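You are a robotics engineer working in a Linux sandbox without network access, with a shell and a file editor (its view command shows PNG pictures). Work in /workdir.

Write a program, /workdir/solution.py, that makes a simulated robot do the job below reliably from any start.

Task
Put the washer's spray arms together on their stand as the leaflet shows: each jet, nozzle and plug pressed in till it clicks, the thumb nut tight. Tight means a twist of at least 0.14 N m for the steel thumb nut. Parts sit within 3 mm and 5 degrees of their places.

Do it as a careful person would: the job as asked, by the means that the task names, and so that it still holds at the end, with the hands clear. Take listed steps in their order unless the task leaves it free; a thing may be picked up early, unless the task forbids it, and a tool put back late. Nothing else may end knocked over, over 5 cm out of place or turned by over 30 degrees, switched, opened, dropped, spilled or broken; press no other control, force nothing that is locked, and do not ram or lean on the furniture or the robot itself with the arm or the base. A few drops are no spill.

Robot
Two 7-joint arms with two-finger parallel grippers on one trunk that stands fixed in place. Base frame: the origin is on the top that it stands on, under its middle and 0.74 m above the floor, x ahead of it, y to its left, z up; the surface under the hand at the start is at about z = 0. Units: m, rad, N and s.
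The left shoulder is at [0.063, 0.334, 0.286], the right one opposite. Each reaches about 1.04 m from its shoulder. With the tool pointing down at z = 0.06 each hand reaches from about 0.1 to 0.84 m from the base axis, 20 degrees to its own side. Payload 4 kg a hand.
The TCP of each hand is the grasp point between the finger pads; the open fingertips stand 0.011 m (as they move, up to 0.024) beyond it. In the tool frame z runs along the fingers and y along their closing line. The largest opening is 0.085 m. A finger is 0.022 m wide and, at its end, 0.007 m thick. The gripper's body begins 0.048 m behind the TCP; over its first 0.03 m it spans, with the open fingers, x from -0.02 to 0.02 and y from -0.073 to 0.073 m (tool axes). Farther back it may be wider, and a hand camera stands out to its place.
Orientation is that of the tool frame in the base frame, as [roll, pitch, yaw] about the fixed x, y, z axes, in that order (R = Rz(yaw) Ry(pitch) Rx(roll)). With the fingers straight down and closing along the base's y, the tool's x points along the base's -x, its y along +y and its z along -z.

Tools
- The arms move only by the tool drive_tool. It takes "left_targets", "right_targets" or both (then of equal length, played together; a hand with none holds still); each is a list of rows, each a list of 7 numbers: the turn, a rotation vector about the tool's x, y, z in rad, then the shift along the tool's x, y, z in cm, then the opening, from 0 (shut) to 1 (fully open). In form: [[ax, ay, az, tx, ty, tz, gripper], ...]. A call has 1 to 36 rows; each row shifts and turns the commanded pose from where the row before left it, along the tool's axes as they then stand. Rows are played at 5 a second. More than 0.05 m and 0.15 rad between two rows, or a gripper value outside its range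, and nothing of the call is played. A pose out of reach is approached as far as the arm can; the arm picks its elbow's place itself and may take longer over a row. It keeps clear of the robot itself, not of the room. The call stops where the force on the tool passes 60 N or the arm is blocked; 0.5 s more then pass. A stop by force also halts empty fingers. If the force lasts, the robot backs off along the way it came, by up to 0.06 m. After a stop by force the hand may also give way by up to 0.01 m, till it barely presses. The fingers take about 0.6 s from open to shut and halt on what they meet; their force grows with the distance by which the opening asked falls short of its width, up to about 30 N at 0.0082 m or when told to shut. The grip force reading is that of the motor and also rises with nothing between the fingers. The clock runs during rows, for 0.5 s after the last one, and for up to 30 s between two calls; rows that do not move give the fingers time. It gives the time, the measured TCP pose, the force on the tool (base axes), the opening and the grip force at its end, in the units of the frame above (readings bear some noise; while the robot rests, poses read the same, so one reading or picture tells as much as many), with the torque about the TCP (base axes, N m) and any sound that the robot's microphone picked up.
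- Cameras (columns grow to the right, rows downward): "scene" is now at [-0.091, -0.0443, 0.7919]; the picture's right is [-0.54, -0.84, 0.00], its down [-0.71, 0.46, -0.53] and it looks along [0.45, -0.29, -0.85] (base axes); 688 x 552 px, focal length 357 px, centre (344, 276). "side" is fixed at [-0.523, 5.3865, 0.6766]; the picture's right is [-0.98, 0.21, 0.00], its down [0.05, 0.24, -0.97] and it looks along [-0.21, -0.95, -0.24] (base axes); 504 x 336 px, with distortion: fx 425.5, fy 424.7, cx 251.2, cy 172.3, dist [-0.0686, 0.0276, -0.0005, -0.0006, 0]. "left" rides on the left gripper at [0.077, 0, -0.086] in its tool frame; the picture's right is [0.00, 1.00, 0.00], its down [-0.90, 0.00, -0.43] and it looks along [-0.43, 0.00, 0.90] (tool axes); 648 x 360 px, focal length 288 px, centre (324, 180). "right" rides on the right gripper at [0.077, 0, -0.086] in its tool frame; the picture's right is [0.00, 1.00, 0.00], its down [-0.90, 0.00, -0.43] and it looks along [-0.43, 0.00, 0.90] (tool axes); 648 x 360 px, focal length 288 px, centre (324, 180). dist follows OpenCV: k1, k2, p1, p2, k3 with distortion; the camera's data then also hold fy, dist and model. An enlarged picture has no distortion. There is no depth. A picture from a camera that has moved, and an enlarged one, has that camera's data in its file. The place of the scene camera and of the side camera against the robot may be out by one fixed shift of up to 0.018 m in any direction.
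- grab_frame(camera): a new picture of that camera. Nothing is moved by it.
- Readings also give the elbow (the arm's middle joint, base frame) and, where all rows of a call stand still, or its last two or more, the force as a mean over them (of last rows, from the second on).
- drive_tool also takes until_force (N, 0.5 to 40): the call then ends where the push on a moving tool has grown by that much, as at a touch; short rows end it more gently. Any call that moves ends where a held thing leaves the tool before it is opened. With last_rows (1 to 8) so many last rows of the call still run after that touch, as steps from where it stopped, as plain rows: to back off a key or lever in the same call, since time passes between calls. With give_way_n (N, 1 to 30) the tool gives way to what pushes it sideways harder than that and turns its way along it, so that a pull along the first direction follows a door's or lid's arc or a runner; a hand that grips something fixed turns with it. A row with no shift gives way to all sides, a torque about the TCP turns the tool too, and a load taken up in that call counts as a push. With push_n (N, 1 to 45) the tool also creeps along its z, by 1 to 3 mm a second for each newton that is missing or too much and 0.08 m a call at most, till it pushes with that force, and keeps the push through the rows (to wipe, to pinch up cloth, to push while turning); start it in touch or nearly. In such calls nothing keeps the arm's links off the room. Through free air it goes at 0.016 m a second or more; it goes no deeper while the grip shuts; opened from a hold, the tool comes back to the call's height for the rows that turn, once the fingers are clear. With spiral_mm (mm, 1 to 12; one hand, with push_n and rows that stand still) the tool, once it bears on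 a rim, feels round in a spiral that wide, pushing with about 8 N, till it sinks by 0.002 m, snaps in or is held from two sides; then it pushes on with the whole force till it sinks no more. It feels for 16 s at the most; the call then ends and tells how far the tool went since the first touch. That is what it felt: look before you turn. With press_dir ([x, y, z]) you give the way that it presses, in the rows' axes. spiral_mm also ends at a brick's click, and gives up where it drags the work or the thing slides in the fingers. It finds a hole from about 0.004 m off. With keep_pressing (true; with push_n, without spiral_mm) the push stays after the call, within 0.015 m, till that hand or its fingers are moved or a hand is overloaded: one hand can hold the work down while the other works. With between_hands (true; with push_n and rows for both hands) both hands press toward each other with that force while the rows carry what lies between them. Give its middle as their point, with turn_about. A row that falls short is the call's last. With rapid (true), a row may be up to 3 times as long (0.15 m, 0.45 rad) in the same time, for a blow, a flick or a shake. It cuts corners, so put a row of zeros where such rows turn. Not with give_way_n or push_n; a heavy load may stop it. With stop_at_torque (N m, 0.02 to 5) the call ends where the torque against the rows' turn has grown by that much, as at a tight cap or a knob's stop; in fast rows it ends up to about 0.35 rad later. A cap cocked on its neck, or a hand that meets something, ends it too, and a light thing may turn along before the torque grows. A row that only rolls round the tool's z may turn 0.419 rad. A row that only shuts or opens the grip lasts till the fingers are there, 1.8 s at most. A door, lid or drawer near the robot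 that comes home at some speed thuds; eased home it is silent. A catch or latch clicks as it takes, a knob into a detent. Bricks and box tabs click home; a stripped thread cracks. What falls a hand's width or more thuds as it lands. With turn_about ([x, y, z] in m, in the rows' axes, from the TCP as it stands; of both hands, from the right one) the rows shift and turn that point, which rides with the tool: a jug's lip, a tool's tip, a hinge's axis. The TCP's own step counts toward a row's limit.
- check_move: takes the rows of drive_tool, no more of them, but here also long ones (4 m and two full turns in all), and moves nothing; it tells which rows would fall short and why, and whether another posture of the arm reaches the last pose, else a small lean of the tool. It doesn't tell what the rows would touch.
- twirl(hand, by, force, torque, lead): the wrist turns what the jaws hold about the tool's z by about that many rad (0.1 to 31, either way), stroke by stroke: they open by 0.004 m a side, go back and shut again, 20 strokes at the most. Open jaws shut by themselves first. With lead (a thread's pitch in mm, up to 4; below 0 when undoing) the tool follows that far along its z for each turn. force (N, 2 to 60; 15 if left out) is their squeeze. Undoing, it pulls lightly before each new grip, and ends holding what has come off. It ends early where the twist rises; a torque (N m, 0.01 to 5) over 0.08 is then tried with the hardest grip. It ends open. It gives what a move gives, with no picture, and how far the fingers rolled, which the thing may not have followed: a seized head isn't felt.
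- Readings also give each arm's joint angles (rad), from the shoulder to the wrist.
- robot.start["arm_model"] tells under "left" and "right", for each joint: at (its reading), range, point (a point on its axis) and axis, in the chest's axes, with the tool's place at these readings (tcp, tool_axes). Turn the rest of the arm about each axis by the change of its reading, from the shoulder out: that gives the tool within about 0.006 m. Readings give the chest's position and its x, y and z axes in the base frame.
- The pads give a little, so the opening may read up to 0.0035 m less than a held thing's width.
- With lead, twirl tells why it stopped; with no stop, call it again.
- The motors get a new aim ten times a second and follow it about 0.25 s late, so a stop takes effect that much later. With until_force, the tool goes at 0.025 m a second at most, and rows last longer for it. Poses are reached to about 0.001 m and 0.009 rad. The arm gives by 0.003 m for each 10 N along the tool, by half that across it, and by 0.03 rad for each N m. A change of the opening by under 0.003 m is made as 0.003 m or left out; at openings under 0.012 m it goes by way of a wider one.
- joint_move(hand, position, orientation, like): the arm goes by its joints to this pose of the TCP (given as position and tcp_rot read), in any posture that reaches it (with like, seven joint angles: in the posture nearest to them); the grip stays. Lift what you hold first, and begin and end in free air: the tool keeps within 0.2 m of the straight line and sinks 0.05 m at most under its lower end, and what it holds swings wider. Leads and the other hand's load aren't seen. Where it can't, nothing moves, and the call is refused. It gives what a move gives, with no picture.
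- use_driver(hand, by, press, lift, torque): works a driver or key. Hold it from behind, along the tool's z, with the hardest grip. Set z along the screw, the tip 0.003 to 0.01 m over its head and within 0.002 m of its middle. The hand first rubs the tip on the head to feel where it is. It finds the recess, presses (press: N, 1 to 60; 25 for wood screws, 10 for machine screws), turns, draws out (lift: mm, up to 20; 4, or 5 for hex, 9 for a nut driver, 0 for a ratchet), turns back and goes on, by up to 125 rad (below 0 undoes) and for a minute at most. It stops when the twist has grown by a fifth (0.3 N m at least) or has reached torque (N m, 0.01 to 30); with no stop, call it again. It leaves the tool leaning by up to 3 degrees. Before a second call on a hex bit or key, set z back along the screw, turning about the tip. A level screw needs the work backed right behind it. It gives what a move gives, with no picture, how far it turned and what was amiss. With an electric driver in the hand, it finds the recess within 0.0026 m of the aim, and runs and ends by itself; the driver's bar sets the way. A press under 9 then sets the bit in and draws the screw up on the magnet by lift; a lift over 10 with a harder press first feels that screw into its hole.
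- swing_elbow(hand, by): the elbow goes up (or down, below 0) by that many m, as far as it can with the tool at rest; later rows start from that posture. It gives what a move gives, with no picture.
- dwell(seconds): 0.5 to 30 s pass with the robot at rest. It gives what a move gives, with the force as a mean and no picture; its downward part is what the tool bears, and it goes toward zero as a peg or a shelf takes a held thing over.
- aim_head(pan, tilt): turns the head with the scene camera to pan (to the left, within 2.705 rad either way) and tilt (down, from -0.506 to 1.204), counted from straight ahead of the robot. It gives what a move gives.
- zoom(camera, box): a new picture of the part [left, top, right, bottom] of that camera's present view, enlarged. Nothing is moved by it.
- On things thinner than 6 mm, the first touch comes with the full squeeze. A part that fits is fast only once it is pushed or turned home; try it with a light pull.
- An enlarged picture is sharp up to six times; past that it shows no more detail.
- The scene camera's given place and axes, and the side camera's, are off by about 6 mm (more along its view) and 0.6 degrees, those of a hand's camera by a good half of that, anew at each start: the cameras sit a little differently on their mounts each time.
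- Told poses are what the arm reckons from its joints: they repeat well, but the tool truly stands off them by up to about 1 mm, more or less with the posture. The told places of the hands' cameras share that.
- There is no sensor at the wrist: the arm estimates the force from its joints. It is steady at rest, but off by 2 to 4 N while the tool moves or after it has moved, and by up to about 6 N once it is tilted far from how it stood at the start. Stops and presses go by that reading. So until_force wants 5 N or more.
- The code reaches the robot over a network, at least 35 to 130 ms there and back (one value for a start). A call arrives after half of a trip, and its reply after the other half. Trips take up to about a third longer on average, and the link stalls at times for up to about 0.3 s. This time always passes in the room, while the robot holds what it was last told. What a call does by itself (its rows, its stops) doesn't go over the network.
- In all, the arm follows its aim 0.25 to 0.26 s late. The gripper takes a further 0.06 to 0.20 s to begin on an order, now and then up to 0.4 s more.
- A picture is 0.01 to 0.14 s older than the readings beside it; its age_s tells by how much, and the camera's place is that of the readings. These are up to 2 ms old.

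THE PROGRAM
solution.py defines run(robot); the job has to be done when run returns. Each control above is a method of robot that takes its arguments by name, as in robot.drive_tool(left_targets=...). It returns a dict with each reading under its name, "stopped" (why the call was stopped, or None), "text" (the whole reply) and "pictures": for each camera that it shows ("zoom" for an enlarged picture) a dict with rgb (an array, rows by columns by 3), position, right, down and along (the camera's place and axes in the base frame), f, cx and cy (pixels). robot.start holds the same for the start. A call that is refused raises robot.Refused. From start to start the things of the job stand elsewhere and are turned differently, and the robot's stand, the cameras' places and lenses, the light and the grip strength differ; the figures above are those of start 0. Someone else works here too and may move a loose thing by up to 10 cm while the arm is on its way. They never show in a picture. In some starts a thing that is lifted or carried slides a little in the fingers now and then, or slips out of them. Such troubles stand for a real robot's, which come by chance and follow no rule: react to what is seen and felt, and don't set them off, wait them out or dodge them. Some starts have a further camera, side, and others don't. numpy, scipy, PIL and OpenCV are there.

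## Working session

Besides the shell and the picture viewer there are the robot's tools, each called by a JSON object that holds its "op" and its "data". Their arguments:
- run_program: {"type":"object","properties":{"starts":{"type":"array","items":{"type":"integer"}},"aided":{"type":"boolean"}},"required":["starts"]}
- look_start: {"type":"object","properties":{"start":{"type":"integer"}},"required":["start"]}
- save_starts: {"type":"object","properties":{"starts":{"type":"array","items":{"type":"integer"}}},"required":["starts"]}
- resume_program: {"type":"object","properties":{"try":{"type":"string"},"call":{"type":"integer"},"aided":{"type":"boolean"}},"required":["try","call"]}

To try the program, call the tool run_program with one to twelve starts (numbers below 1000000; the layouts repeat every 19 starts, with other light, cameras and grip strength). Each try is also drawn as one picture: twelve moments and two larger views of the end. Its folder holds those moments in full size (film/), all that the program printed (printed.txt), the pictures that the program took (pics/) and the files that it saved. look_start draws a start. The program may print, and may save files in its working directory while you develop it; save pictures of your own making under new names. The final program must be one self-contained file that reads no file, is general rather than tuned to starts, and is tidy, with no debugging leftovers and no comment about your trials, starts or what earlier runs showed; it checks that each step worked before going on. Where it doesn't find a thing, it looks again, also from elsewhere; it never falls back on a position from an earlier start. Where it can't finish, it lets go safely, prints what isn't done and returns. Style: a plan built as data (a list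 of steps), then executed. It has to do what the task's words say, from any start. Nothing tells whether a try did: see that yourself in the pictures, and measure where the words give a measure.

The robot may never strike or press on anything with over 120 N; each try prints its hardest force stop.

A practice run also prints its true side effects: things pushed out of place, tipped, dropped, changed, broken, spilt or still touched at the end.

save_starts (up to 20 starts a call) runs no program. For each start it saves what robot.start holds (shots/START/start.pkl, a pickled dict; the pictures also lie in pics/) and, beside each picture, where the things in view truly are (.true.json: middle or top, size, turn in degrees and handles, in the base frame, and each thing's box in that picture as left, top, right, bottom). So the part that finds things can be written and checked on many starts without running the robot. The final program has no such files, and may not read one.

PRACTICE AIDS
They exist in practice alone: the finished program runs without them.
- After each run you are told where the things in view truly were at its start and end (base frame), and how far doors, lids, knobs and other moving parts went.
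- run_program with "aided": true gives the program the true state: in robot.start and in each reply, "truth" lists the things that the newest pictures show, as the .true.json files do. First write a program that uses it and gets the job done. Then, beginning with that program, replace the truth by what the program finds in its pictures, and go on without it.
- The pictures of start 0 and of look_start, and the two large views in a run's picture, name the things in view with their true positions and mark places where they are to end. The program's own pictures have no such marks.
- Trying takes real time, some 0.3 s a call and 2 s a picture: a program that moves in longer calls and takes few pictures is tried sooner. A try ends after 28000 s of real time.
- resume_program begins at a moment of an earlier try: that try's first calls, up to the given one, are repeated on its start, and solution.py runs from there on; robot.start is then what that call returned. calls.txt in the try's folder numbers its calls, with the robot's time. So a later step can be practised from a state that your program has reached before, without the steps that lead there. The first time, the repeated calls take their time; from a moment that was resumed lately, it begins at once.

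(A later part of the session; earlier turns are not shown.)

View /workdir/pics/m.png

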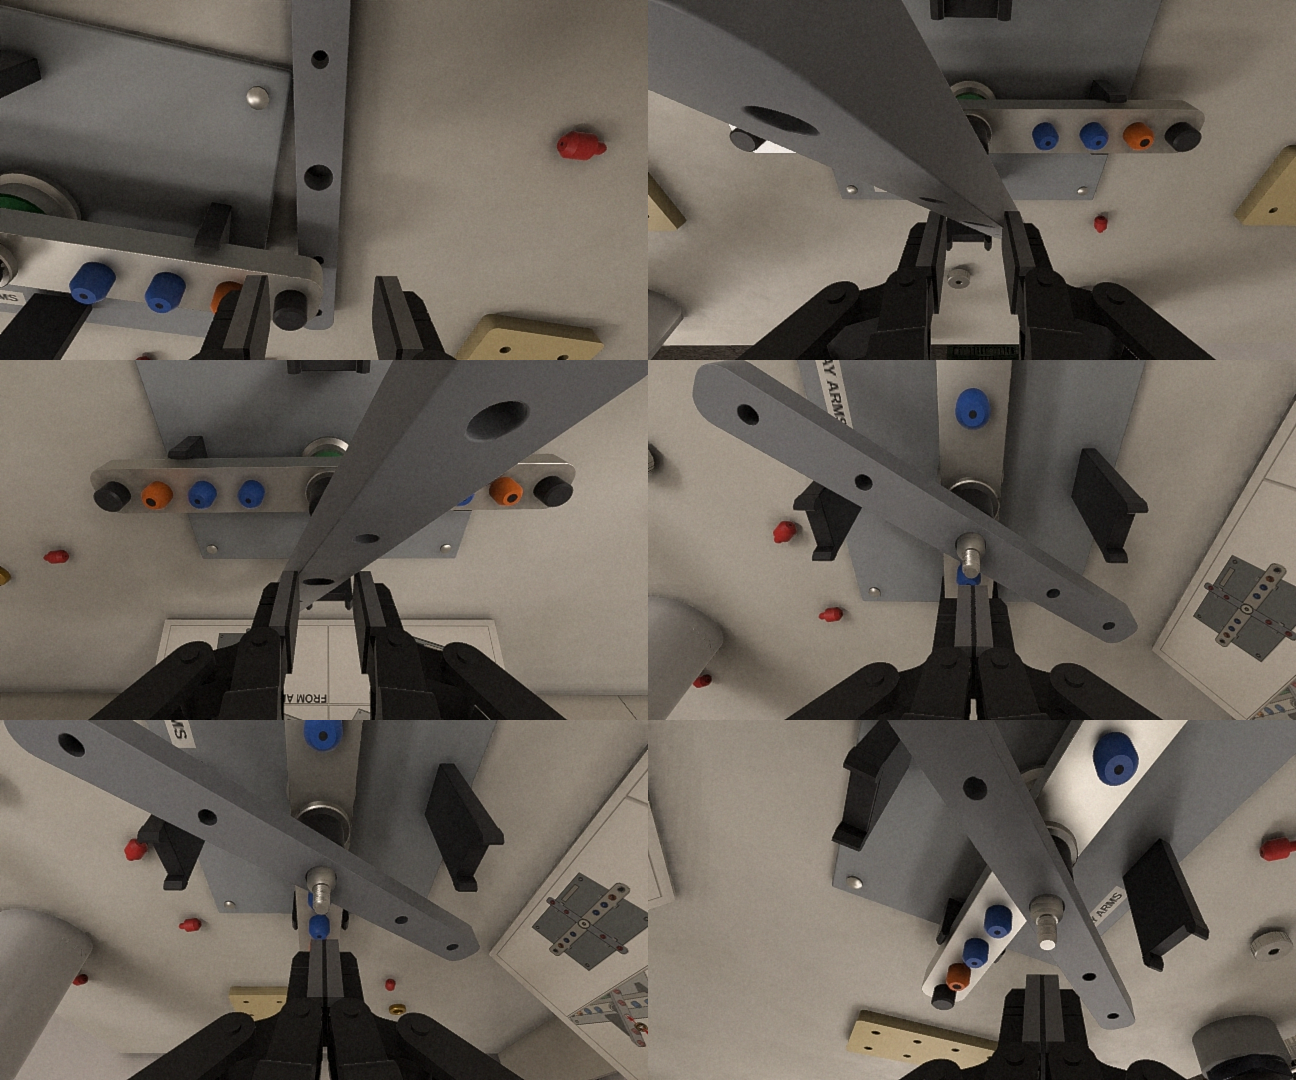

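```bash
cd /workdir && cat src/30_solids.py; sed -n 1,58p src/10_geometry.py
```

```text
# ---------------------------------------------------------------- solids

Solid = namedtuple("Solid", "pose half is_round margin")


def block(frame, low, high, margin=0.0):
    """A box between two corners of a frame."""
    low, high = np.array(low, float), np.array(high, float)
    return Solid(Pose(frame.out((low + high) / 2), frame.R), np.abs(high - low) / 2, False, margin)


def drum(frame, radius, bottom, top, margin=0.0):
    """A cylinder round a frame's z."""
    centre = frame.out((0.0, 0.0, (bottom + top) / 2))
    return Solid(Pose(centre, frame.R), np.array([radius, radius, (top - bottom) / 2]), True, margin)


def rod(a, b, radius, margin=0.0):
    a, b = np.array(a, float), np.array(b, float)
    return drum(axis_pose(a, b - a), radius, 0.0, np.linalg.norm(b - a), margin)


def moved(solids, frame, margin=0.0):
    return [solid._replace(pose=frame * solid.pose, margin=solid.margin + margin) for solid in solids]


def corners(solid):
    """Points whose convex hull is the solid."""
    if solid.is_round:
        rim = [(math.cos(a), math.sin(a)) for a in np.arange(16) * math.pi / 8]
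    else:
        rim = list(itertools.product((-1, 1), repeat=2))
    return solid.pose.out(np.array([(x, y, z) for x, y in rim for z in (-1, 1)]) * solid.half)


def surface(solid, spacing):
    """Points spread over the surface of a solid."""
    ticks = [np.linspace(-h, h, max(2, math.ceil(2 * h / spacing) + 1)) for h in solid.half]
    if solid.is_round:
        radius = solid.half[0]
        angles = np.linspace(0, 2 * math.pi, max(8, math.ceil(2 * math.pi * radius / spacing)), endpoint=False)
        points = [(radius * math.cos(a), radius * math.sin(a), z) for a in angles for z in ticks[2]]
        points += [(0.0, 0.0, ticks[2][0]), (0.0, 0.0, ticks[2][-1])]
    else:
        points = np.stack(np.meshgrid(*ticks), -1).reshape(-1, 3)
        points = points[np.isclose(np.abs(points), solid.half).any(1)]
    return solid.pose.out(points)


class Solids:
    """A set of solids, to measure distances to and to test lines of sight against."""

    def __init__(self, solids):
        self.members = list(solids)
        self.origins = np.array([s.pose.p for s in solids]).reshape(-1, 3)
        self.axes = np.array([s.pose.R for s in solids]).reshape(-1, 3, 3)
        self.halves = np.array([s.half for s in solids]).reshape(-1, 3)
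        self.is_round = np.array([s.is_round for s in solids], bool)
        self.margins = np.array([s.margin for s in solids])

    def distances(self, points, which=slice(None)):
        """Solids by points: the distance between them, less the solid's margin."""
        local = (points[None] - self.origins[which, None]) @ self.axes[which]
        over = np.abs(local) - self.halves[which, None]
        is_round = self.is_round[which]
        radial = np.hypot(local[is_round, :, 0], local[is_round, :, 1]) - self.halves[which][is_round, :1]
        over[is_round, :, 0], over[is_round, :, 1] = radial, -1.0
        outside = np.maximum(over, 0.0)
        depth = np.minimum(np.maximum(np.maximum(over[..., 0], over[..., 1]), over[..., 2]), 0.0)
        return np.sqrt(np.einsum("ijk,ijk->ij", outside, outside)) + depth - self.margins[which, None]

    def clearance(self, points, radii=0.0, enough=0.03):
        """The least gap between balls and the solids; no more than `enough` is told."""
        middle = (points.min(0) + points.max(0)) / 2
        reach = (np.linalg.norm(points - middle, axis=1) + radii).max()
        near = self.distances(middle[None])[:, 0] < reach + enough
        return min(enough, (self.distances(points, near) - radii).min()) if near.any() else enough

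    def hide(self, eye, points, grow=0.0):
        """Which of the points cannot be seen from `eye`."""
        rays = np.reshape(points, (-1, 3)) - eye
        hidden = np.zeros(len(rays), bool)
        offsets, sizes = self.origins - eye, np.linalg.norm(self.halves, axis=1) + abs(grow)
        shares = np.clip(offsets @ rays.T / np.sum(rays * rays, 1), 0.0, 1.0)
        misses = np.sum(offsets * offsets, 1)[:, None] - shares * (2 * offsets @ rays.T - shares * np.sum(rays * rays, 1))
        for index in np.flatnonzero((misses < sizes[:, None] ** 2).any(1)):
            axes, half = self.axes[index], self.halves[index] + grow
            start, ray = -offsets[index] @ axes, rays @ axes + 1e-12
            first, second = (-half - start) / ray, (half - start) / ray
            enter, leave = np.minimum(first, second), np.maximum(first, second)
            if self.is_round[index]:
                a, b = ray[:, 0] ** 2 + ray[:, 1] ** 2, ray[:, :2] @ start[:2]
                square = b * b - a * (start[:2] @ start[:2] - half[0] ** 2)
                root = np.sign(square) * np.sqrt(np.abs(square))
                enter[:, :2], leave[:, :2] = ((-b - root) / a)[:, None], ((-b + root) / a)[:, None]
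            enter = np.maximum(np.maximum(enter[:, 0], enter[:, 1]), np.maximum(enter[:, 2], 0.0))
            hidden |= enter < np.minimum(np.minimum(leave[:, 0], leave[:, 1]), np.minimum(leave[:, 2], 1.0))
        return hidden.reshape(np.shape(points)[:-1])
# ---------------------------------------------------------------- geometry

UP, LEVEL = np.array([0.0, 0.0, 1.0]), np.array([1.0, 1.0, 0.0])
TOOL_DOWN = np.diag([-1.0, 1.0, -1.0])


def unit(v):
    v = np.asarray(v, float)
    return v / (np.linalg.norm(v, axis=-1, keepdims=True) + 1e-12)


def cross(a, b):
    return np.array([a[1] * b[2] - a[2] * b[1], a[2] * b[0] - a[0] * b[2], a[0] * b[1] - a[1] * b[0]])


def angle_between(a, b):
    normal = cross(a, b)
    return math.atan2(math.sqrt(normal @ normal), a @ b)


def wrap(angle, period=2 * math.pi):
    return (angle + period / 2) % period - period / 2


def heading(angle):
    return np.array([math.cos(angle), math.sin(angle), 0.0])


def turn(vector):
    """The rotation matrix of a rotation vector."""
    x, y, z = map(float, vector)
    angle = math.sqrt(x * x + y * y + z * z) or 1.0
    s, c = math.sin(angle) / angle, 2 * (math.sin(angle / 2) / angle) ** 2
    return np.array([[1 - c * (y * y + z * z), c * x * y - s * z, c * x * z + s * y],
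                     [c * x * y + s * z, 1 - c * (x * x + z * z), c * y * z - s * x],
                     [c * x * z - s * y, c * y * z + s * x, 1 - c * (x * x + y * y)]])


def turn_of(matrix):
    """The rotation vector of a rotation matrix."""
    skew = np.array([matrix[2, 1] - matrix[1, 2], matrix[0, 2] - matrix[2, 0], matrix[1, 0] - matrix[0, 1]]) / 2
    sine, cosine = math.sqrt(skew @ skew), (matrix[0, 0] + matrix[1, 1] + matrix[2, 2] - 1) / 2
    if cosine < -0.99:
        return Rotation.from_matrix(matrix).as_rotvec()
    return skew * (math.atan2(sine, cosine) / sine) if sine > 1e-9 else skew


def about_z(angle):
    c, s = math.cos(angle), math.sin(angle)
    return np.array([[c, -s, 0.0], [s, c, 0.0], [0.0, 0.0, 1.0]])


def about_y(angle):
    c, s = math.cos(angle), math.sin(angle)
    return np.array([[c, 0.0, s], [0.0, 1.0, 0.0], [-s, 0.0, c]])


def tool_axes(yaw, lean=0.0):
```

```bash
cd /workdir && wc -l src/* && cat src/00_head* src/10_geometry* src/20_view*
```

```text
    14 src/00_head.py
   113 src/10_geometry.py
   111 src/20_view.py
    98 src/30_solids.py
   106 src/32_shapes.py
   119 src/34_fit.py
   137 src/40_robot_model.py
   112 src/42_router.py
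   155 src/50_parts.py
   103 src/52_bench.py
   187 src/54_detect.py
   303 src/60_arm.py
   136 src/62_grasps.py
   111 src/70_scout.py
   271 src/72_planner.py
    78 src/74_gauges.py
   477 src/80_fitter.py
   114 src/90_plan.py
  2745 total
"""Put the washer's spray arms together on their stand, as the leaflet shows."""
import contextlib
import copy
import functools
import heapq
import itertools
import math
import re
from collections import namedtuple

import cv2
import numpy as np
from scipy import ndimage
from scipy.spatial.transform import Rotation
# ---------------------------------------------------------------- geometry

UP, LEVEL = np.array([0.0, 0.0, 1.0]), np.array([1.0, 1.0, 0.0])
TOOL_DOWN = np.diag([-1.0, 1.0, -1.0])


def unit(v):
    v = np.asarray(v, float)
    return v / (np.linalg.norm(v, axis=-1, keepdims=True) + 1e-12)


def cross(a, b):
    return np.array([a[1] * b[2] - a[2] * b[1], a[2] * b[0] - a[0] * b[2], a[0] * b[1] - a[1] * b[0]])


def angle_between(a, b):
    normal = cross(a, b)
    return math.atan2(math.sqrt(normal @ normal), a @ b)


def wrap(angle, period=2 * math.pi):
    return (angle + period / 2) % period - period / 2


def heading(angle):
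    return np.array([math.cos(angle), math.sin(angle), 0.0])


def turn(vector):
    """The rotation matrix of a rotation vector."""
    x, y, z = map(float, vector)
    angle = math.sqrt(x * x + y * y + z * z) or 1.0
    s, c = math.sin(angle) / angle, 2 * (math.sin(angle / 2) / angle) ** 2
    return np.array([[1 - c * (y * y + z * z), c * x * y - s * z, c * x * z + s * y],
                     [c * x * y + s * z, 1 - c * (x * x + z * z), c * y * z - s * x],
                     [c * x * z - s * y, c * y * z + s * x, 1 - c * (x * x + y * y)]])


def turn_of(matrix):
    """The rotation vector of a rotation matrix."""
    skew = np.array([matrix[2, 1] - matrix[1, 2], matrix[0, 2] - matrix[2, 0], matrix[1, 0] - matrix[0, 1]]) / 2
    sine, cosine = math.sqrt(skew @ skew), (matrix[0, 0] + matrix[1, 1] + matrix[2, 2] - 1) / 2
    if cosine < -0.99:
        return Rotation.from_matrix(matrix).as_rotvec()
    return skew * (math.atan2(sine, cosine) / sine) if sine > 1e-9 else skew


def about_z(angle):
    c, s = math.cos(angle), math.sin(angle)
    return np.array([[c, -s, 0.0], [s, c, 0.0], [0.0, 0.0, 1.0]])


def about_y(angle):
    c, s = math.cos(angle), math.sin(angle)
    return np.array([[c, 0.0, s], [0.0, 1.0, 0.0], [-s, 0.0, c]])


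def tool_axes(yaw, lean=0.0):
    """Fingers down, the camera on the side `yaw`; a positive lean lifts the camera's side."""
    return about_z(yaw + math.pi) @ TOOL_DOWN @ about_y(lean)


class Pose:
    """A frame: its origin p and its axes, the columns of R."""

    def __init__(self, p=(0.0, 0.0, 0.0), R=None):
        self.p = np.array(p, float)
        self.R = np.eye(3) if R is None else R

    def __mul__(self, other):
        return Pose(self.p + self.R @ other.p, self.R @ other.R)

    def inverse(self):
        return Pose(-self.R.T @ self.p, self.R.T)

    def out(self, points):
        """Points of this frame, in the parent frame."""
        return np.asarray(points, float) @ self.R.T + self.p

    def into(self, points):
        """Points of the parent frame, in this frame."""
        return (np.asarray(points, float) - self.p) @ self.R

    def shifted(self, shift):
        return Pose(self.p + shift, self.R)

    def raised(self, height):
        return self.shifted(height * UP)

    def at_height(self, z):
        return self.raised(z - self.p[2])

    def apart(self, other):
        """The distance and the angle between two poses."""
        return np.linalg.norm(other.p - self.p), np.linalg.norm(turn_of(self.R.T @ other.R))

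    def is_near(self, other, distance, angle):
        return all(np.less(self.apart(other), (distance, angle)))

    @property
    def yaw(self):
        return math.atan2(self.R[1, 0], self.R[0, 0])


def flat_pose(x, y, yaw=0.0, z=0.0):
    return Pose((x, y, z), about_z(yaw))


def axis_pose(origin, axis):
    """A frame whose z runs along `axis`, and whose y is level."""
    z = unit(axis)
    y = unit(cross(UP, z)) if abs(z[2]) < 0.9999 else np.array([0.0, 1.0, 0.0])
    return Pose(origin, np.column_stack([cross(y, z), y, z]))
# ---------------------------------------------------------------- pictures

CAMERA_MOUNT = Pose((0.077, 0.0, -0.086), np.column_stack(
    [(0.0, 1.0, 0.0), unit((-0.903, 0.0, -0.43)), unit((-0.43, 0.0, 0.903))]))


def told_pose(picture):
    """A picture's camera frame as the robot tells it: x right, y down, z along the view."""
    u, _, vt = np.linalg.svd(np.column_stack([picture["right"], picture["down"], picture["along"]]))
    return Pose(picture["position"], u @ vt)


class View:
    """A picture, the camera that took it, and the solids that screen a part of the room from it."""

    def __init__(self, picture, eye, screen=None):
        self.rgb = np.asarray(picture["rgb"])[..., :3].astype(np.float32)
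        self.height, self.width = self.rgb.shape[:2]
        self.f = float(picture["f"])
        self.centre = np.array([picture["cx"], picture["cy"]], float) - 0.5
        self.eye, self.screen = eye, screen
        self.smooth = cv2.GaussianBlur(self.rgb, (0, 0), 0.8)
        self.log = np.log(self.smooth + 6.0)
        grain = np.median(np.linalg.norm(self.smooth[::3, 2:] - self.smooth[::3, :-2], axis=2)) / 2
        self.faint = max(2.0, 2.2 * float(grain))
        self.fields = {}

    def pixels(self, points):
        local = self.eye.into(points)
        return self.centre + self.f * local[..., :2] / np.maximum(local[..., 2:], 1e-3)

    def rays(self, pixels):
        flat = (np.asarray(pixels, float) - self.centre) / self.f
        return np.concatenate([flat, np.ones_like(flat[..., :1])], -1) @ self.eye.R.T

    def on_plane(self, pixels, z):
        rays = self.rays(pixels)
        return self.eye.p + rays * (z - self.eye.p[2]) / np.minimum(rays[..., 2:], -1e-3)

    def holds(self, pixels, border=1.0):
        u, v = pixels[..., 0], pixels[..., 1]
        return (u >= border) & (u <= self.width - 1 - border) & (v >= border) & (v <= self.height - 1 - border)

    def pixel_size(self, point):
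        """The length in the room that one pixel spans at that point."""
        return float(self.eye.into(point)[2]) / self.f

    def sample(self, image, pixels, border=cv2.BORDER_REPLICATE):
        """The values of an image of this view at pixels given as rows by columns by 2."""
        pixels = np.clip(pixels, -1e4, 1e4).astype(np.float32)
        return cv2.remap(image, pixels[..., 0], pixels[..., 1], cv2.INTER_LINEAR, borderMode=border)

    def cover(self, solids):
        """The mask of the pixels in which any of the solids shows."""
        mask = np.zeros((self.height, self.width), np.uint8)
        frame = np.float32([(-1, -1), (self.width, -1), (self.width, self.height), (-1, self.height)])
        for solid in solids:
            points = corners(solid)
            depths = self.eye.into(points)[:, 2] - 0.01
            ahead, behind = points[depths > 0], points[depths <= 0]
            if len(ahead):
                shares = depths[depths > 0, None] / (depths[depths > 0, None] - depths[depths <= 0])
                cuts = ahead[:, None] + shares[..., None] * (behind - ahead[:, None])
                outline = cv2.convexHull(self.pixels(np.vstack([ahead, cuts.reshape(-1, 3)])).astype(np.float32))
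                area, outline = cv2.intersectConvexConvex(outline, frame)
                if area > 0:
                    cv2.fillConvexPoly(mask, np.round(outline).astype(np.int32), 1)
        return mask > 0

    def seen_from(self, frame, screen):
        """This view with its camera given in another frame."""
        view = copy.copy(self)
        view.eye, view.screen = frame.inverse() * self.eye, screen
        return view

    def edge_field(self, blur):
        """The edges' directions, as cosine and sine of the doubled angle, smeared over about `blur` pixels;
        and the scale of that image."""
        level = max(0, round(math.log2(max(blur, 1.0) / 2.0)))
        if level not in self.fields:
            scale = 0.5 ** level
            small = cv2.resize(self.smooth, None, fx=scale, fy=scale, interpolation=cv2.INTER_AREA)
            gx, gy = (cv2.Sobel(small, cv2.CV_32F, dx, 1 - dx) / 8 for dx in (1, 0))
            xx, xy, yy = (gx * gx).sum(2), (gx * gy).sum(2), (gy * gy).sum(2)
            field = np.dstack([xx - yy, 2 * xy]) / (xx + yy + (2 * self.faint) ** 2)[..., None]
            self.fields[level] = cv2.GaussianBlur(field, (0, 0), 0.9), scale
        return self.fields[level]


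class Chart:
    """A level grid of square cells; rows run along x, columns along y."""

    def __init__(self, low, high, cell):
        self.low, self.cell = np.array(low[:2], float), cell
        self.shape = tuple(np.maximum(np.ceil((np.array(high[:2]) - self.low) / cell), 1).astype(int))

    def points(self, z):
        return self.place(np.stack(np.indices(self.shape), -1), z)

    def cells(self, points):
        return np.clip(np.round((points[..., :2] - self.low) / self.cell).astype(int), 0, np.array(self.shape) - 1)

    def place(self, cells, z):
        xy = self.low + self.cell * np.asarray(cells, float)
        return np.concatenate([xy, np.full_like(xy[..., :1], z)], -1)


def shades(log_rgb):
    """Brightness, red against blue, and green against both, of colours given as logarithms."""
    red, green, blue = np.moveaxis(log_rgb, -1, 0)
    return (red + green + blue) / 3, red - blue, green - (red + blue) / 2
```

```bash
cd /workdir && cat src/30_solids* src/32_shapes* src/34_fit*
```

```text
# ---------------------------------------------------------------- solids

Solid = namedtuple("Solid", "pose half is_round margin")


def block(frame, low, high, margin=0.0):
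    """A box between two corners of a frame."""
    low, high = np.array(low, float), np.array(high, float)
    return Solid(Pose(frame.out((low + high) / 2), frame.R), np.abs(high - low) / 2, False, margin)


def drum(frame, radius, bottom, top, margin=0.0):
    """A cylinder round a frame's z."""
    centre = frame.out((0.0, 0.0, (bottom + top) / 2))
    return Solid(Pose(centre, frame.R), np.array([radius, radius, (top - bottom) / 2]), True, margin)


def rod(a, b, radius, margin=0.0):
    a, b = np.array(a, float), np.array(b, float)
    return drum(axis_pose(a, b - a), radius, 0.0, np.linalg.norm(b - a), margin)


def moved(solids, frame, margin=0.0):
    return [solid._replace(pose=frame * solid.pose, margin=solid.margin + margin) for solid in solids]


def corners(solid):
    """Points whose convex hull is the solid."""
    if solid.is_round:
        rim = [(math.cos(a), math.sin(a)) for a in np.arange(16) * math.pi / 8]
    else:
        rim = list(itertools.product((-1, 1), repeat=2))
    return solid.pose.out(np.array([(x, y, z) for x, y in rim for z in (-1, 1)]) * solid.half)


def surface(solid, spacing):
    """Points spread over the surface of a solid."""
    ticks = [np.linspace(-h, h, max(2, math.ceil(2 * h / spacing) + 1)) for h in solid.half]
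    if solid.is_round:
        radius = solid.half[0]
        angles = np.linspace(0, 2 * math.pi, max(8, math.ceil(2 * math.pi * radius / spacing)), endpoint=False)
        points = [(radius * math.cos(a), radius * math.sin(a), z) for a in angles for z in ticks[2]]
        points += [(0.0, 0.0, ticks[2][0]), (0.0, 0.0, ticks[2][-1])]
    else:
        points = np.stack(np.meshgrid(*ticks), -1).reshape(-1, 3)
        points = points[np.isclose(np.abs(points), solid.half).any(1)]
    return solid.pose.out(points)


class Solids:
    """A set of solids, to measure distances to and to test lines of sight against."""

    def __init__(self, solids):
        self.members = list(solids)
        self.origins = np.array([s.pose.p for s in solids]).reshape(-1, 3)
        self.axes = np.array([s.pose.R for s in solids]).reshape(-1, 3, 3)
        self.halves = np.array([s.half for s in solids]).reshape(-1, 3)
        self.is_round = np.array([s.is_round for s in solids], bool)
        self.margins = np.array([s.margin for s in solids])

    def distances(self, points, which=slice(None)):
        """Solids by points: the distance between them, less the solid's margin."""
        local = (points[None] - self.origins[which, None]) @ self.axes[which]
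        over = np.abs(local) - self.halves[which, None]
        is_round = self.is_round[which]
        radial = np.hypot(local[is_round, :, 0], local[is_round, :, 1]) - self.halves[which][is_round, :1]
        over[is_round, :, 0], over[is_round, :, 1] = radial, -1.0
        outside = np.maximum(over, 0.0)
        depth = np.minimum(np.maximum(np.maximum(over[..., 0], over[..., 1]), over[..., 2]), 0.0)
        return np.sqrt(np.einsum("ijk,ijk->ij", outside, outside)) + depth - self.margins[which, None]

    def clearance(self, points, radii=0.0, enough=0.03):
        """The least gap between balls and the solids; no more than `enough` is told."""
        middle = (points.min(0) + points.max(0)) / 2
        reach = (np.linalg.norm(points - middle, axis=1) + radii).max()
        near = self.distances(middle[None])[:, 0] < reach + enough
        return min(enough, (self.distances(points, near) - radii).min()) if near.any() else enough

    def hide(self, eye, points, grow=0.0):
        """Which of the points cannot be seen from `eye`."""
        rays = np.reshape(points, (-1, 3)) - eye
        hidden = np.zeros(len(rays), bool)
        offsets, sizes = self.origins - eye, np.linalg.norm(self.halves, axis=1) + abs(grow)
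        shares = np.clip(offsets @ rays.T / np.sum(rays * rays, 1), 0.0, 1.0)
        misses = np.sum(offsets * offsets, 1)[:, None] - shares * (2 * offsets @ rays.T - shares * np.sum(rays * rays, 1))
        for index in np.flatnonzero((misses < sizes[:, None] ** 2).any(1)):
            axes, half = self.axes[index], self.halves[index] + grow
            start, ray = -offsets[index] @ axes, rays @ axes + 1e-12
            first, second = (-half - start) / ray, (half - start) / ray
            enter, leave = np.minimum(first, second), np.maximum(first, second)
            if self.is_round[index]:
                a, b = ray[:, 0] ** 2 + ray[:, 1] ** 2, ray[:, :2] @ start[:2]
                square = b * b - a * (start[:2] @ start[:2] - half[0] ** 2)
                root = np.sign(square) * np.sqrt(np.abs(square))
                enter[:, :2], leave[:, :2] = ((-b - root) / a)[:, None], ((-b + root) / a)[:, None]
            enter = np.maximum(np.maximum(enter[:, 0], enter[:, 1]), np.maximum(enter[:, 2], 0.0))
            hidden |= enter < np.minimum(np.minimum(leave[:, 0], leave[:, 1]), np.minimum(leave[:, 2], 1.0))
        return hidden.reshape(np.shape(points)[:-1])
# ---------------------------------------------------------------- shapes, as the edges that a camera sees


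class Shape:
    """Creases (point, tangent and the normals of the two faces that meet there), cones round upright axes
    (x, y, r0, z0, r1, z1) and solids that stand in for the body where it hides things."""

    def __init__(self, creases=(), cones=(), solids=(), spacing=0.001):
        self.creases = np.array(creases, float).reshape(-1, 4, 3)
        self.cones, self.solids, self.spacing = list(cones), list(solids), spacing

    def __add__(self, other):
        return Shape(np.vstack([self.creases, other.creases]), self.cones + other.cones,
                     self.solids + other.solids, min(self.spacing, other.spacing))

    def at(self, frame):
        creases = self.creases @ frame.R.T
        creases[:, 0] += frame.p
        cones = [(*frame.out((x, y, 0.0))[:2], r0, z0 + frame.p[2], r1, z1 + frame.p[2])
                 for x, y, r0, z0, r1, z1 in self.cones]
        return Shape(creases, cones, moved(self.solids, frame), self.spacing)

    def edges(self, eye):
        """Points, tangents and weights of the edges that show from `eye`."""
        points, tangents, first, second = self.creases.transpose(1, 0, 2)
        sight = unit(eye - points)
        facing = np.sort([np.sum(sight * first, 1), np.sum(sight * second, 1)], axis=0)
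        weights = np.where(facing[0] < 0, 1.0, 0.7 * np.minimum(1 - np.sum(first * second, 1), 1.0))
        found = [np.column_stack([points, tangents, weights])[facing[1] > 0.02]]
        for x, y, r0, z0, r1, z1 in self.cones:
            level, length = math.hypot(eye[0] - x, eye[1] - y), math.hypot(r1 - r0, z1 - z0)
            cosine = (r0 + (r1 - r0) * (eye[2] - z0) / (z1 - z0)) / max(level, 1e-9)
            if abs(cosine) < 0.95:
                steps = ticks(length, self.spacing)[:, None]
                for side in (1, -1):
                    outward = heading(math.atan2(eye[1] - y, eye[0] - x) + side * math.acos(cosine))
                    a, b = (x, y, z0) + r0 * outward, (x, y, z1) + r1 * outward
                    found.append(np.hstack([a + steps * (b - a), np.tile([*unit(b - a), 1.0], (len(steps), 1))]))
        found = np.vstack(found)
        if self.solids:
            lifted = found[:, :3] + 0.0005 * unit(eye - found[:, :3])
            found = found[~Solids(self.solids).hide(eye, lifted, -0.0003)]
        return found[:, :3], found[:, 3:6], found[:, 6]


def ticks(length, spacing):
    """The middles of equal pieces of a length, as shares of it."""
    count = max(1, round(length / spacing))
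    return (np.arange(count) + 0.5) / count


def lathe(profile, spacing=0.001, solid=True):
    """A turned shape; the profile's (r, z) in mm run outward along the bottom, up, and inward along the top."""
    profile = np.array(profile, float) / 1000
    runs = unit(np.diff(profile, axis=0))
    creases, cones, solids = [], [], []
    for (r, z), before, after in zip(profile[1:-1], runs[:-1], runs[1:]):
        if before[0] * after[1] - before[1] * after[0] > 0.2:
            for angle in 2 * math.pi * ticks(2 * math.pi * r, min(spacing, r / 2.5)):
                outward = heading(angle)
                creases.append([r * outward + z * UP, heading(angle + math.pi / 2),
                                before[1] * outward - before[0] * UP, after[1] * outward - after[0] * UP])
    for (r0, z0), (r1, z1) in zip(profile, profile[1:]):
        if z1 > z0:
            cones.append((0.0, 0.0, r0, z0, r1, z1))
            solids.append(drum(Pose(), min(r0, r1), z0, z1))
    return Shape(creases, cones, solids if solid else (), spacing)


def bore(x, y, z, radius, spacing=0.001):
    """The rim of a hole in a level face; sizes in mm."""
    rim = lathe([(radius + 1, z), (radius, z), (radius, z - 1)], spacing)
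    return rim.at(Pose((x / 1000, y / 1000, 0.0)))


def line(a, b, spacing=0.001, first=UP, second=-UP):
    """A straight crease between two points in mm; without normals it shows from every side."""
    a, b = np.array(a, float) / 1000, np.array(b, float) / 1000
    steps = ticks(np.linalg.norm(b - a), spacing)
    return Shape([[a + step * (b - a), unit(b - a), first, second] for step in steps], spacing=spacing)


def prism(corners, bottom, top, spacing=0.003, chamfer=0.0):
    """The edges of an upright prism over corners in mm that run anticlockwise."""
    corners = np.array([(x, y, 0.0) for x, y in corners])
    runs = np.roll(corners, -1, axis=0) - corners
    outwards = unit(np.cross(runs, UP))
    shape = Shape(spacing=spacing)
    for corner, run, outward, before in zip(corners, runs, outwards, np.roll(outwards, 1, axis=0)):
        faces = [(0.0, bottom, -UP, outward), (0.0, top, outward, UP)]
        if chamfer:
            low, high = unit(outward - UP), unit(outward + UP)
            faces = [(0.0, bottom + chamfer, low, outward), (0.0, top - chamfer, outward, high), (chamfer, top, high, UP)]
        for inset, z, first, second in faces:
            start = corner - inset * outward + z * UP
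            shape += line(start, start + run, spacing, first, second)
        if np.cross(before, outward)[2] > 0.6:
            shape += line(corner + bottom * UP, corner + top * UP, spacing, before, outward)
    return shape


def rounded(length, width, radius, pieces=5):
    """The corners of a rectangle with rounded corners, anticlockwise."""
    return [(sx * (length / 2 - radius) + radius * math.cos(a), sy * (width / 2 - radius) + radius * math.sin(a))
            for quarter, (sx, sy) in enumerate(((1, 1), (-1, 1), (-1, -1), (1, -1)))
            for a in (quarter + np.linspace(0, 1, pieces + 1)) * math.pi / 2]
# ---------------------------------------------------------------- fitting shapes to pictures

Fit = namedtuple("Fit", "pose support seen state")


def freedom(shift, rotation=(0.0, 0.0, 0.0), axes=np.eye(3)):
    """How far a pose may be off along and about three axes, as the columns of a matrix of twists."""
    twists = np.zeros((6, 6))
    twists[:3, :3], twists[3:, 3:] = axes * shift, axes * rotation
    return twists


def twisted(pose, twist):
    return Pose(pose.p + twist[:3], turn(twist[3:]) @ pose.R)


def visible_edges(shape, pose, view, screen):
    """The edge points in a view: their places, pixels, normals in the picture and weights; and the share in view."""
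    points, tangents, weights = shape.edges(pose.into(view.eye.p))
    points = pose.out(points)
    pixels = view.pixels(points)
    runs = view.pixels(points + 0.0005 * tangents @ pose.R.T) - pixels
    keep = view.holds(pixels, 3.0) & (view.eye.into(points)[:, 2] > 0.02)
    for solids in (view.screen, screen):
        if solids is not None and keep.any():
            keep[keep] = ~solids.hide(view.eye.p, points[keep] + 0.001 * unit(view.eye.p - points[keep]))
    lengths = np.linalg.norm(runs, axis=1) * np.maximum(view.eye.into(points)[:, 2], 0.02) / view.f / 0.0005
    weights = weights * np.minimum(lengths, 1.0)
    normals = unit(runs[keep])[:, ::-1] * (1.0, -1.0)
    return points[keep], pixels[keep], normals, weights[keep], weights[keep].sum() / (weights.sum() + 1e-9)


def edge_candidates(view, pixels, normals, reach):
    """Offsets along each normal at which the colour changes sharply, and how much each counts (0 to 1)."""
    offsets = np.arange(-reach - 2.0, reach + 3.0)
    middles = pixels[:, None] + offsets[:, None] * normals[:, None]
    along = normals[:, None, ::-1] * (1.0, -1.0)
    profiles = sum(view.sample(view.smooth, middles + k * along) for k in (-1.5, 0.0, 1.5)) / 3
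    slopes = np.linalg.norm(profiles[:, 2:] - profiles[:, :-2], axis=2) / 2
    before, here, after = slopes[:, :-2], slopes[:, 1:-1], slopes[:, 2:]
    is_peak = (here >= before) & (here > after)
    places = offsets[2:-2] + 0.5 * (before - after) / np.minimum(before - 2 * here + after, -1e-6) * is_peak
    strengths = here ** 4 / (here ** 4 + view.faint ** 4) * is_peak
    return places, strengths * np.sqrt(here / (ndimage.maximum_filter1d(here, 9, axis=1) + 1e-6))


def fit(sights, pose, twists, screen=None, start=None, reaches=(8, 4, 3, 2)):
    """The pose near `pose` in which the shapes lie best on their views' edges; `sights` pairs shapes and views.
    Also tells the share of the edges that were found, the share that was in view and how much of each twist it took."""
    now = start or pose
    state = np.linalg.lstsq(twists, np.concatenate([now.p - pose.p, turn_of(now.R @ pose.R.T)]), rcond=None)[0]
    for reach in reaches:
        rows, seen = [], 0.0
        for shape, view in sights:
            points, pixels, normals, weights, share = visible_edges(shape, now, view, screen)
            seen = max(seen, share)
            if len(points) < 4:
                continue
            motions = twists[:3].T[:, None] + np.cross(twists[3:].T[:, None], points - now.p)
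            slopes = np.einsum("kni,ni->nk", view.pixels(points + 0.01 * motions) - pixels, normals) / 0.01
            noise = math.hypot(0.4, 0.00006 / view.pixel_size(points.mean(0)))
            rows.append((slopes, *edge_candidates(view, pixels, normals, reach), weights,
                         np.full(len(points), noise), np.full(len(points), 1 / (1 + weights.sum() / 60))))
        if not rows:
            return Fit(now, 0.0, 0.0, state)
        slopes, places, strengths, weights, noise, thinning = (np.concatenate(column) for column in zip(*rows))
        step, every = np.zeros(len(state)), np.arange(len(slopes))
        for width in np.geomspace(0.6 * reach, 0.3 * reach, 4):
            misses = places - (slopes @ step)[:, None]
            merits = strengths * np.exp(-0.5 * (misses / np.maximum(width, 1.5 * noise)[:, None]) ** 2)
            best = merits.argmax(1)
            trust = merits[every, best] * weights * thinning / noise ** 2
            knowledge = slopes.T @ (slopes * trust[:, None]) + np.eye(len(state))
            step = np.linalg.solve(knowledge, slopes.T @ (trust * places[every, best]) - state)
        state += step
        now = twisted(pose, twists @ state)
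    support = float(merits[every, best] @ weights / weights.sum())
    return Fit(now, support, seen, state)


def lattice(reach, step, axes=np.eye(3)):
    """Shifts on a grid that reaches so far along each of three axes."""
    ticks_along = [step * np.arange(-math.floor(r / step + 0.5), math.floor(r / step + 0.5) + 1) for r in reach]
    return np.stack(np.meshgrid(*ticks_along), -1).reshape(-1, 3) @ axes.T


def scan(shape, poses, views, reach, step, screen=None, axes=np.eye(3), count=1):
    """The few of the poses, each shifted over a grid, whose edges agree best with the views', best first."""
    shifts, found = lattice(reach, step, axes), []
    for pose in poses:
        scores, total = np.zeros(len(shifts)), 1e-9
        for view in views:
            points, _, normals, weights, _ = visible_edges(shape, pose, view, screen)
            if len(points) < 4:
                continue
            stride = math.ceil(len(points) / 200)
            points, normals, weights = points[::stride], normals[::stride], stride * weights[::stride]
            field, scale = view.edge_field(step / view.pixel_size(points.mean(0)))
            pixels = (view.pixels(points + shifts[:, None]) + 0.5) * scale - 0.5
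            doubled = np.column_stack([normals[:, 0] ** 2 - normals[:, 1] ** 2, 2 * normals[:, 0] * normals[:, 1]])
            scores += np.einsum("kni,ni->k", view.sample(field, pixels, cv2.BORDER_CONSTANT), doubled * weights[:, None])
            total += weights.sum()
        for _ in range(count):
            best = scores.argmax()
            found.append((scores[best] / total, pose.shifted(shifts[best])))
            scores[np.linalg.norm(shifts - shifts[best], axis=1) < 2.5 * step] = -1e9
    return [pose for _, pose in sorted(found, key=lambda entry: -entry[0])[:count]]


def best_fit(shape, starts, views, twists, screen=None, reaches=(6, 4, 3, 2), prior=None, size_doubt=0.007):
    """The best supported of the fits from several starts; each is its own prior unless one is given.
    How large a shape looks tells little of its distance, so a shift along the line of sight is fitted and left out."""
    sights, fits = [(shape, view) for view in views], []
    for start in starts:
        blur = np.concatenate([size_doubt * (start.p - views[0].eye.p), np.zeros(3)])
        result = fit(sights, prior or start, np.column_stack([twists, blur]), screen, start, reaches)
        fits.append(result._replace(pose=result.pose.shifted(-blur[:3] * result.state[-1])))
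    return max(fits, key=lambda result: result.support * math.sqrt(min(result.seen, 0.5))
               * math.exp(-0.02 * result.state @ result.state if prior else 0.0))
```

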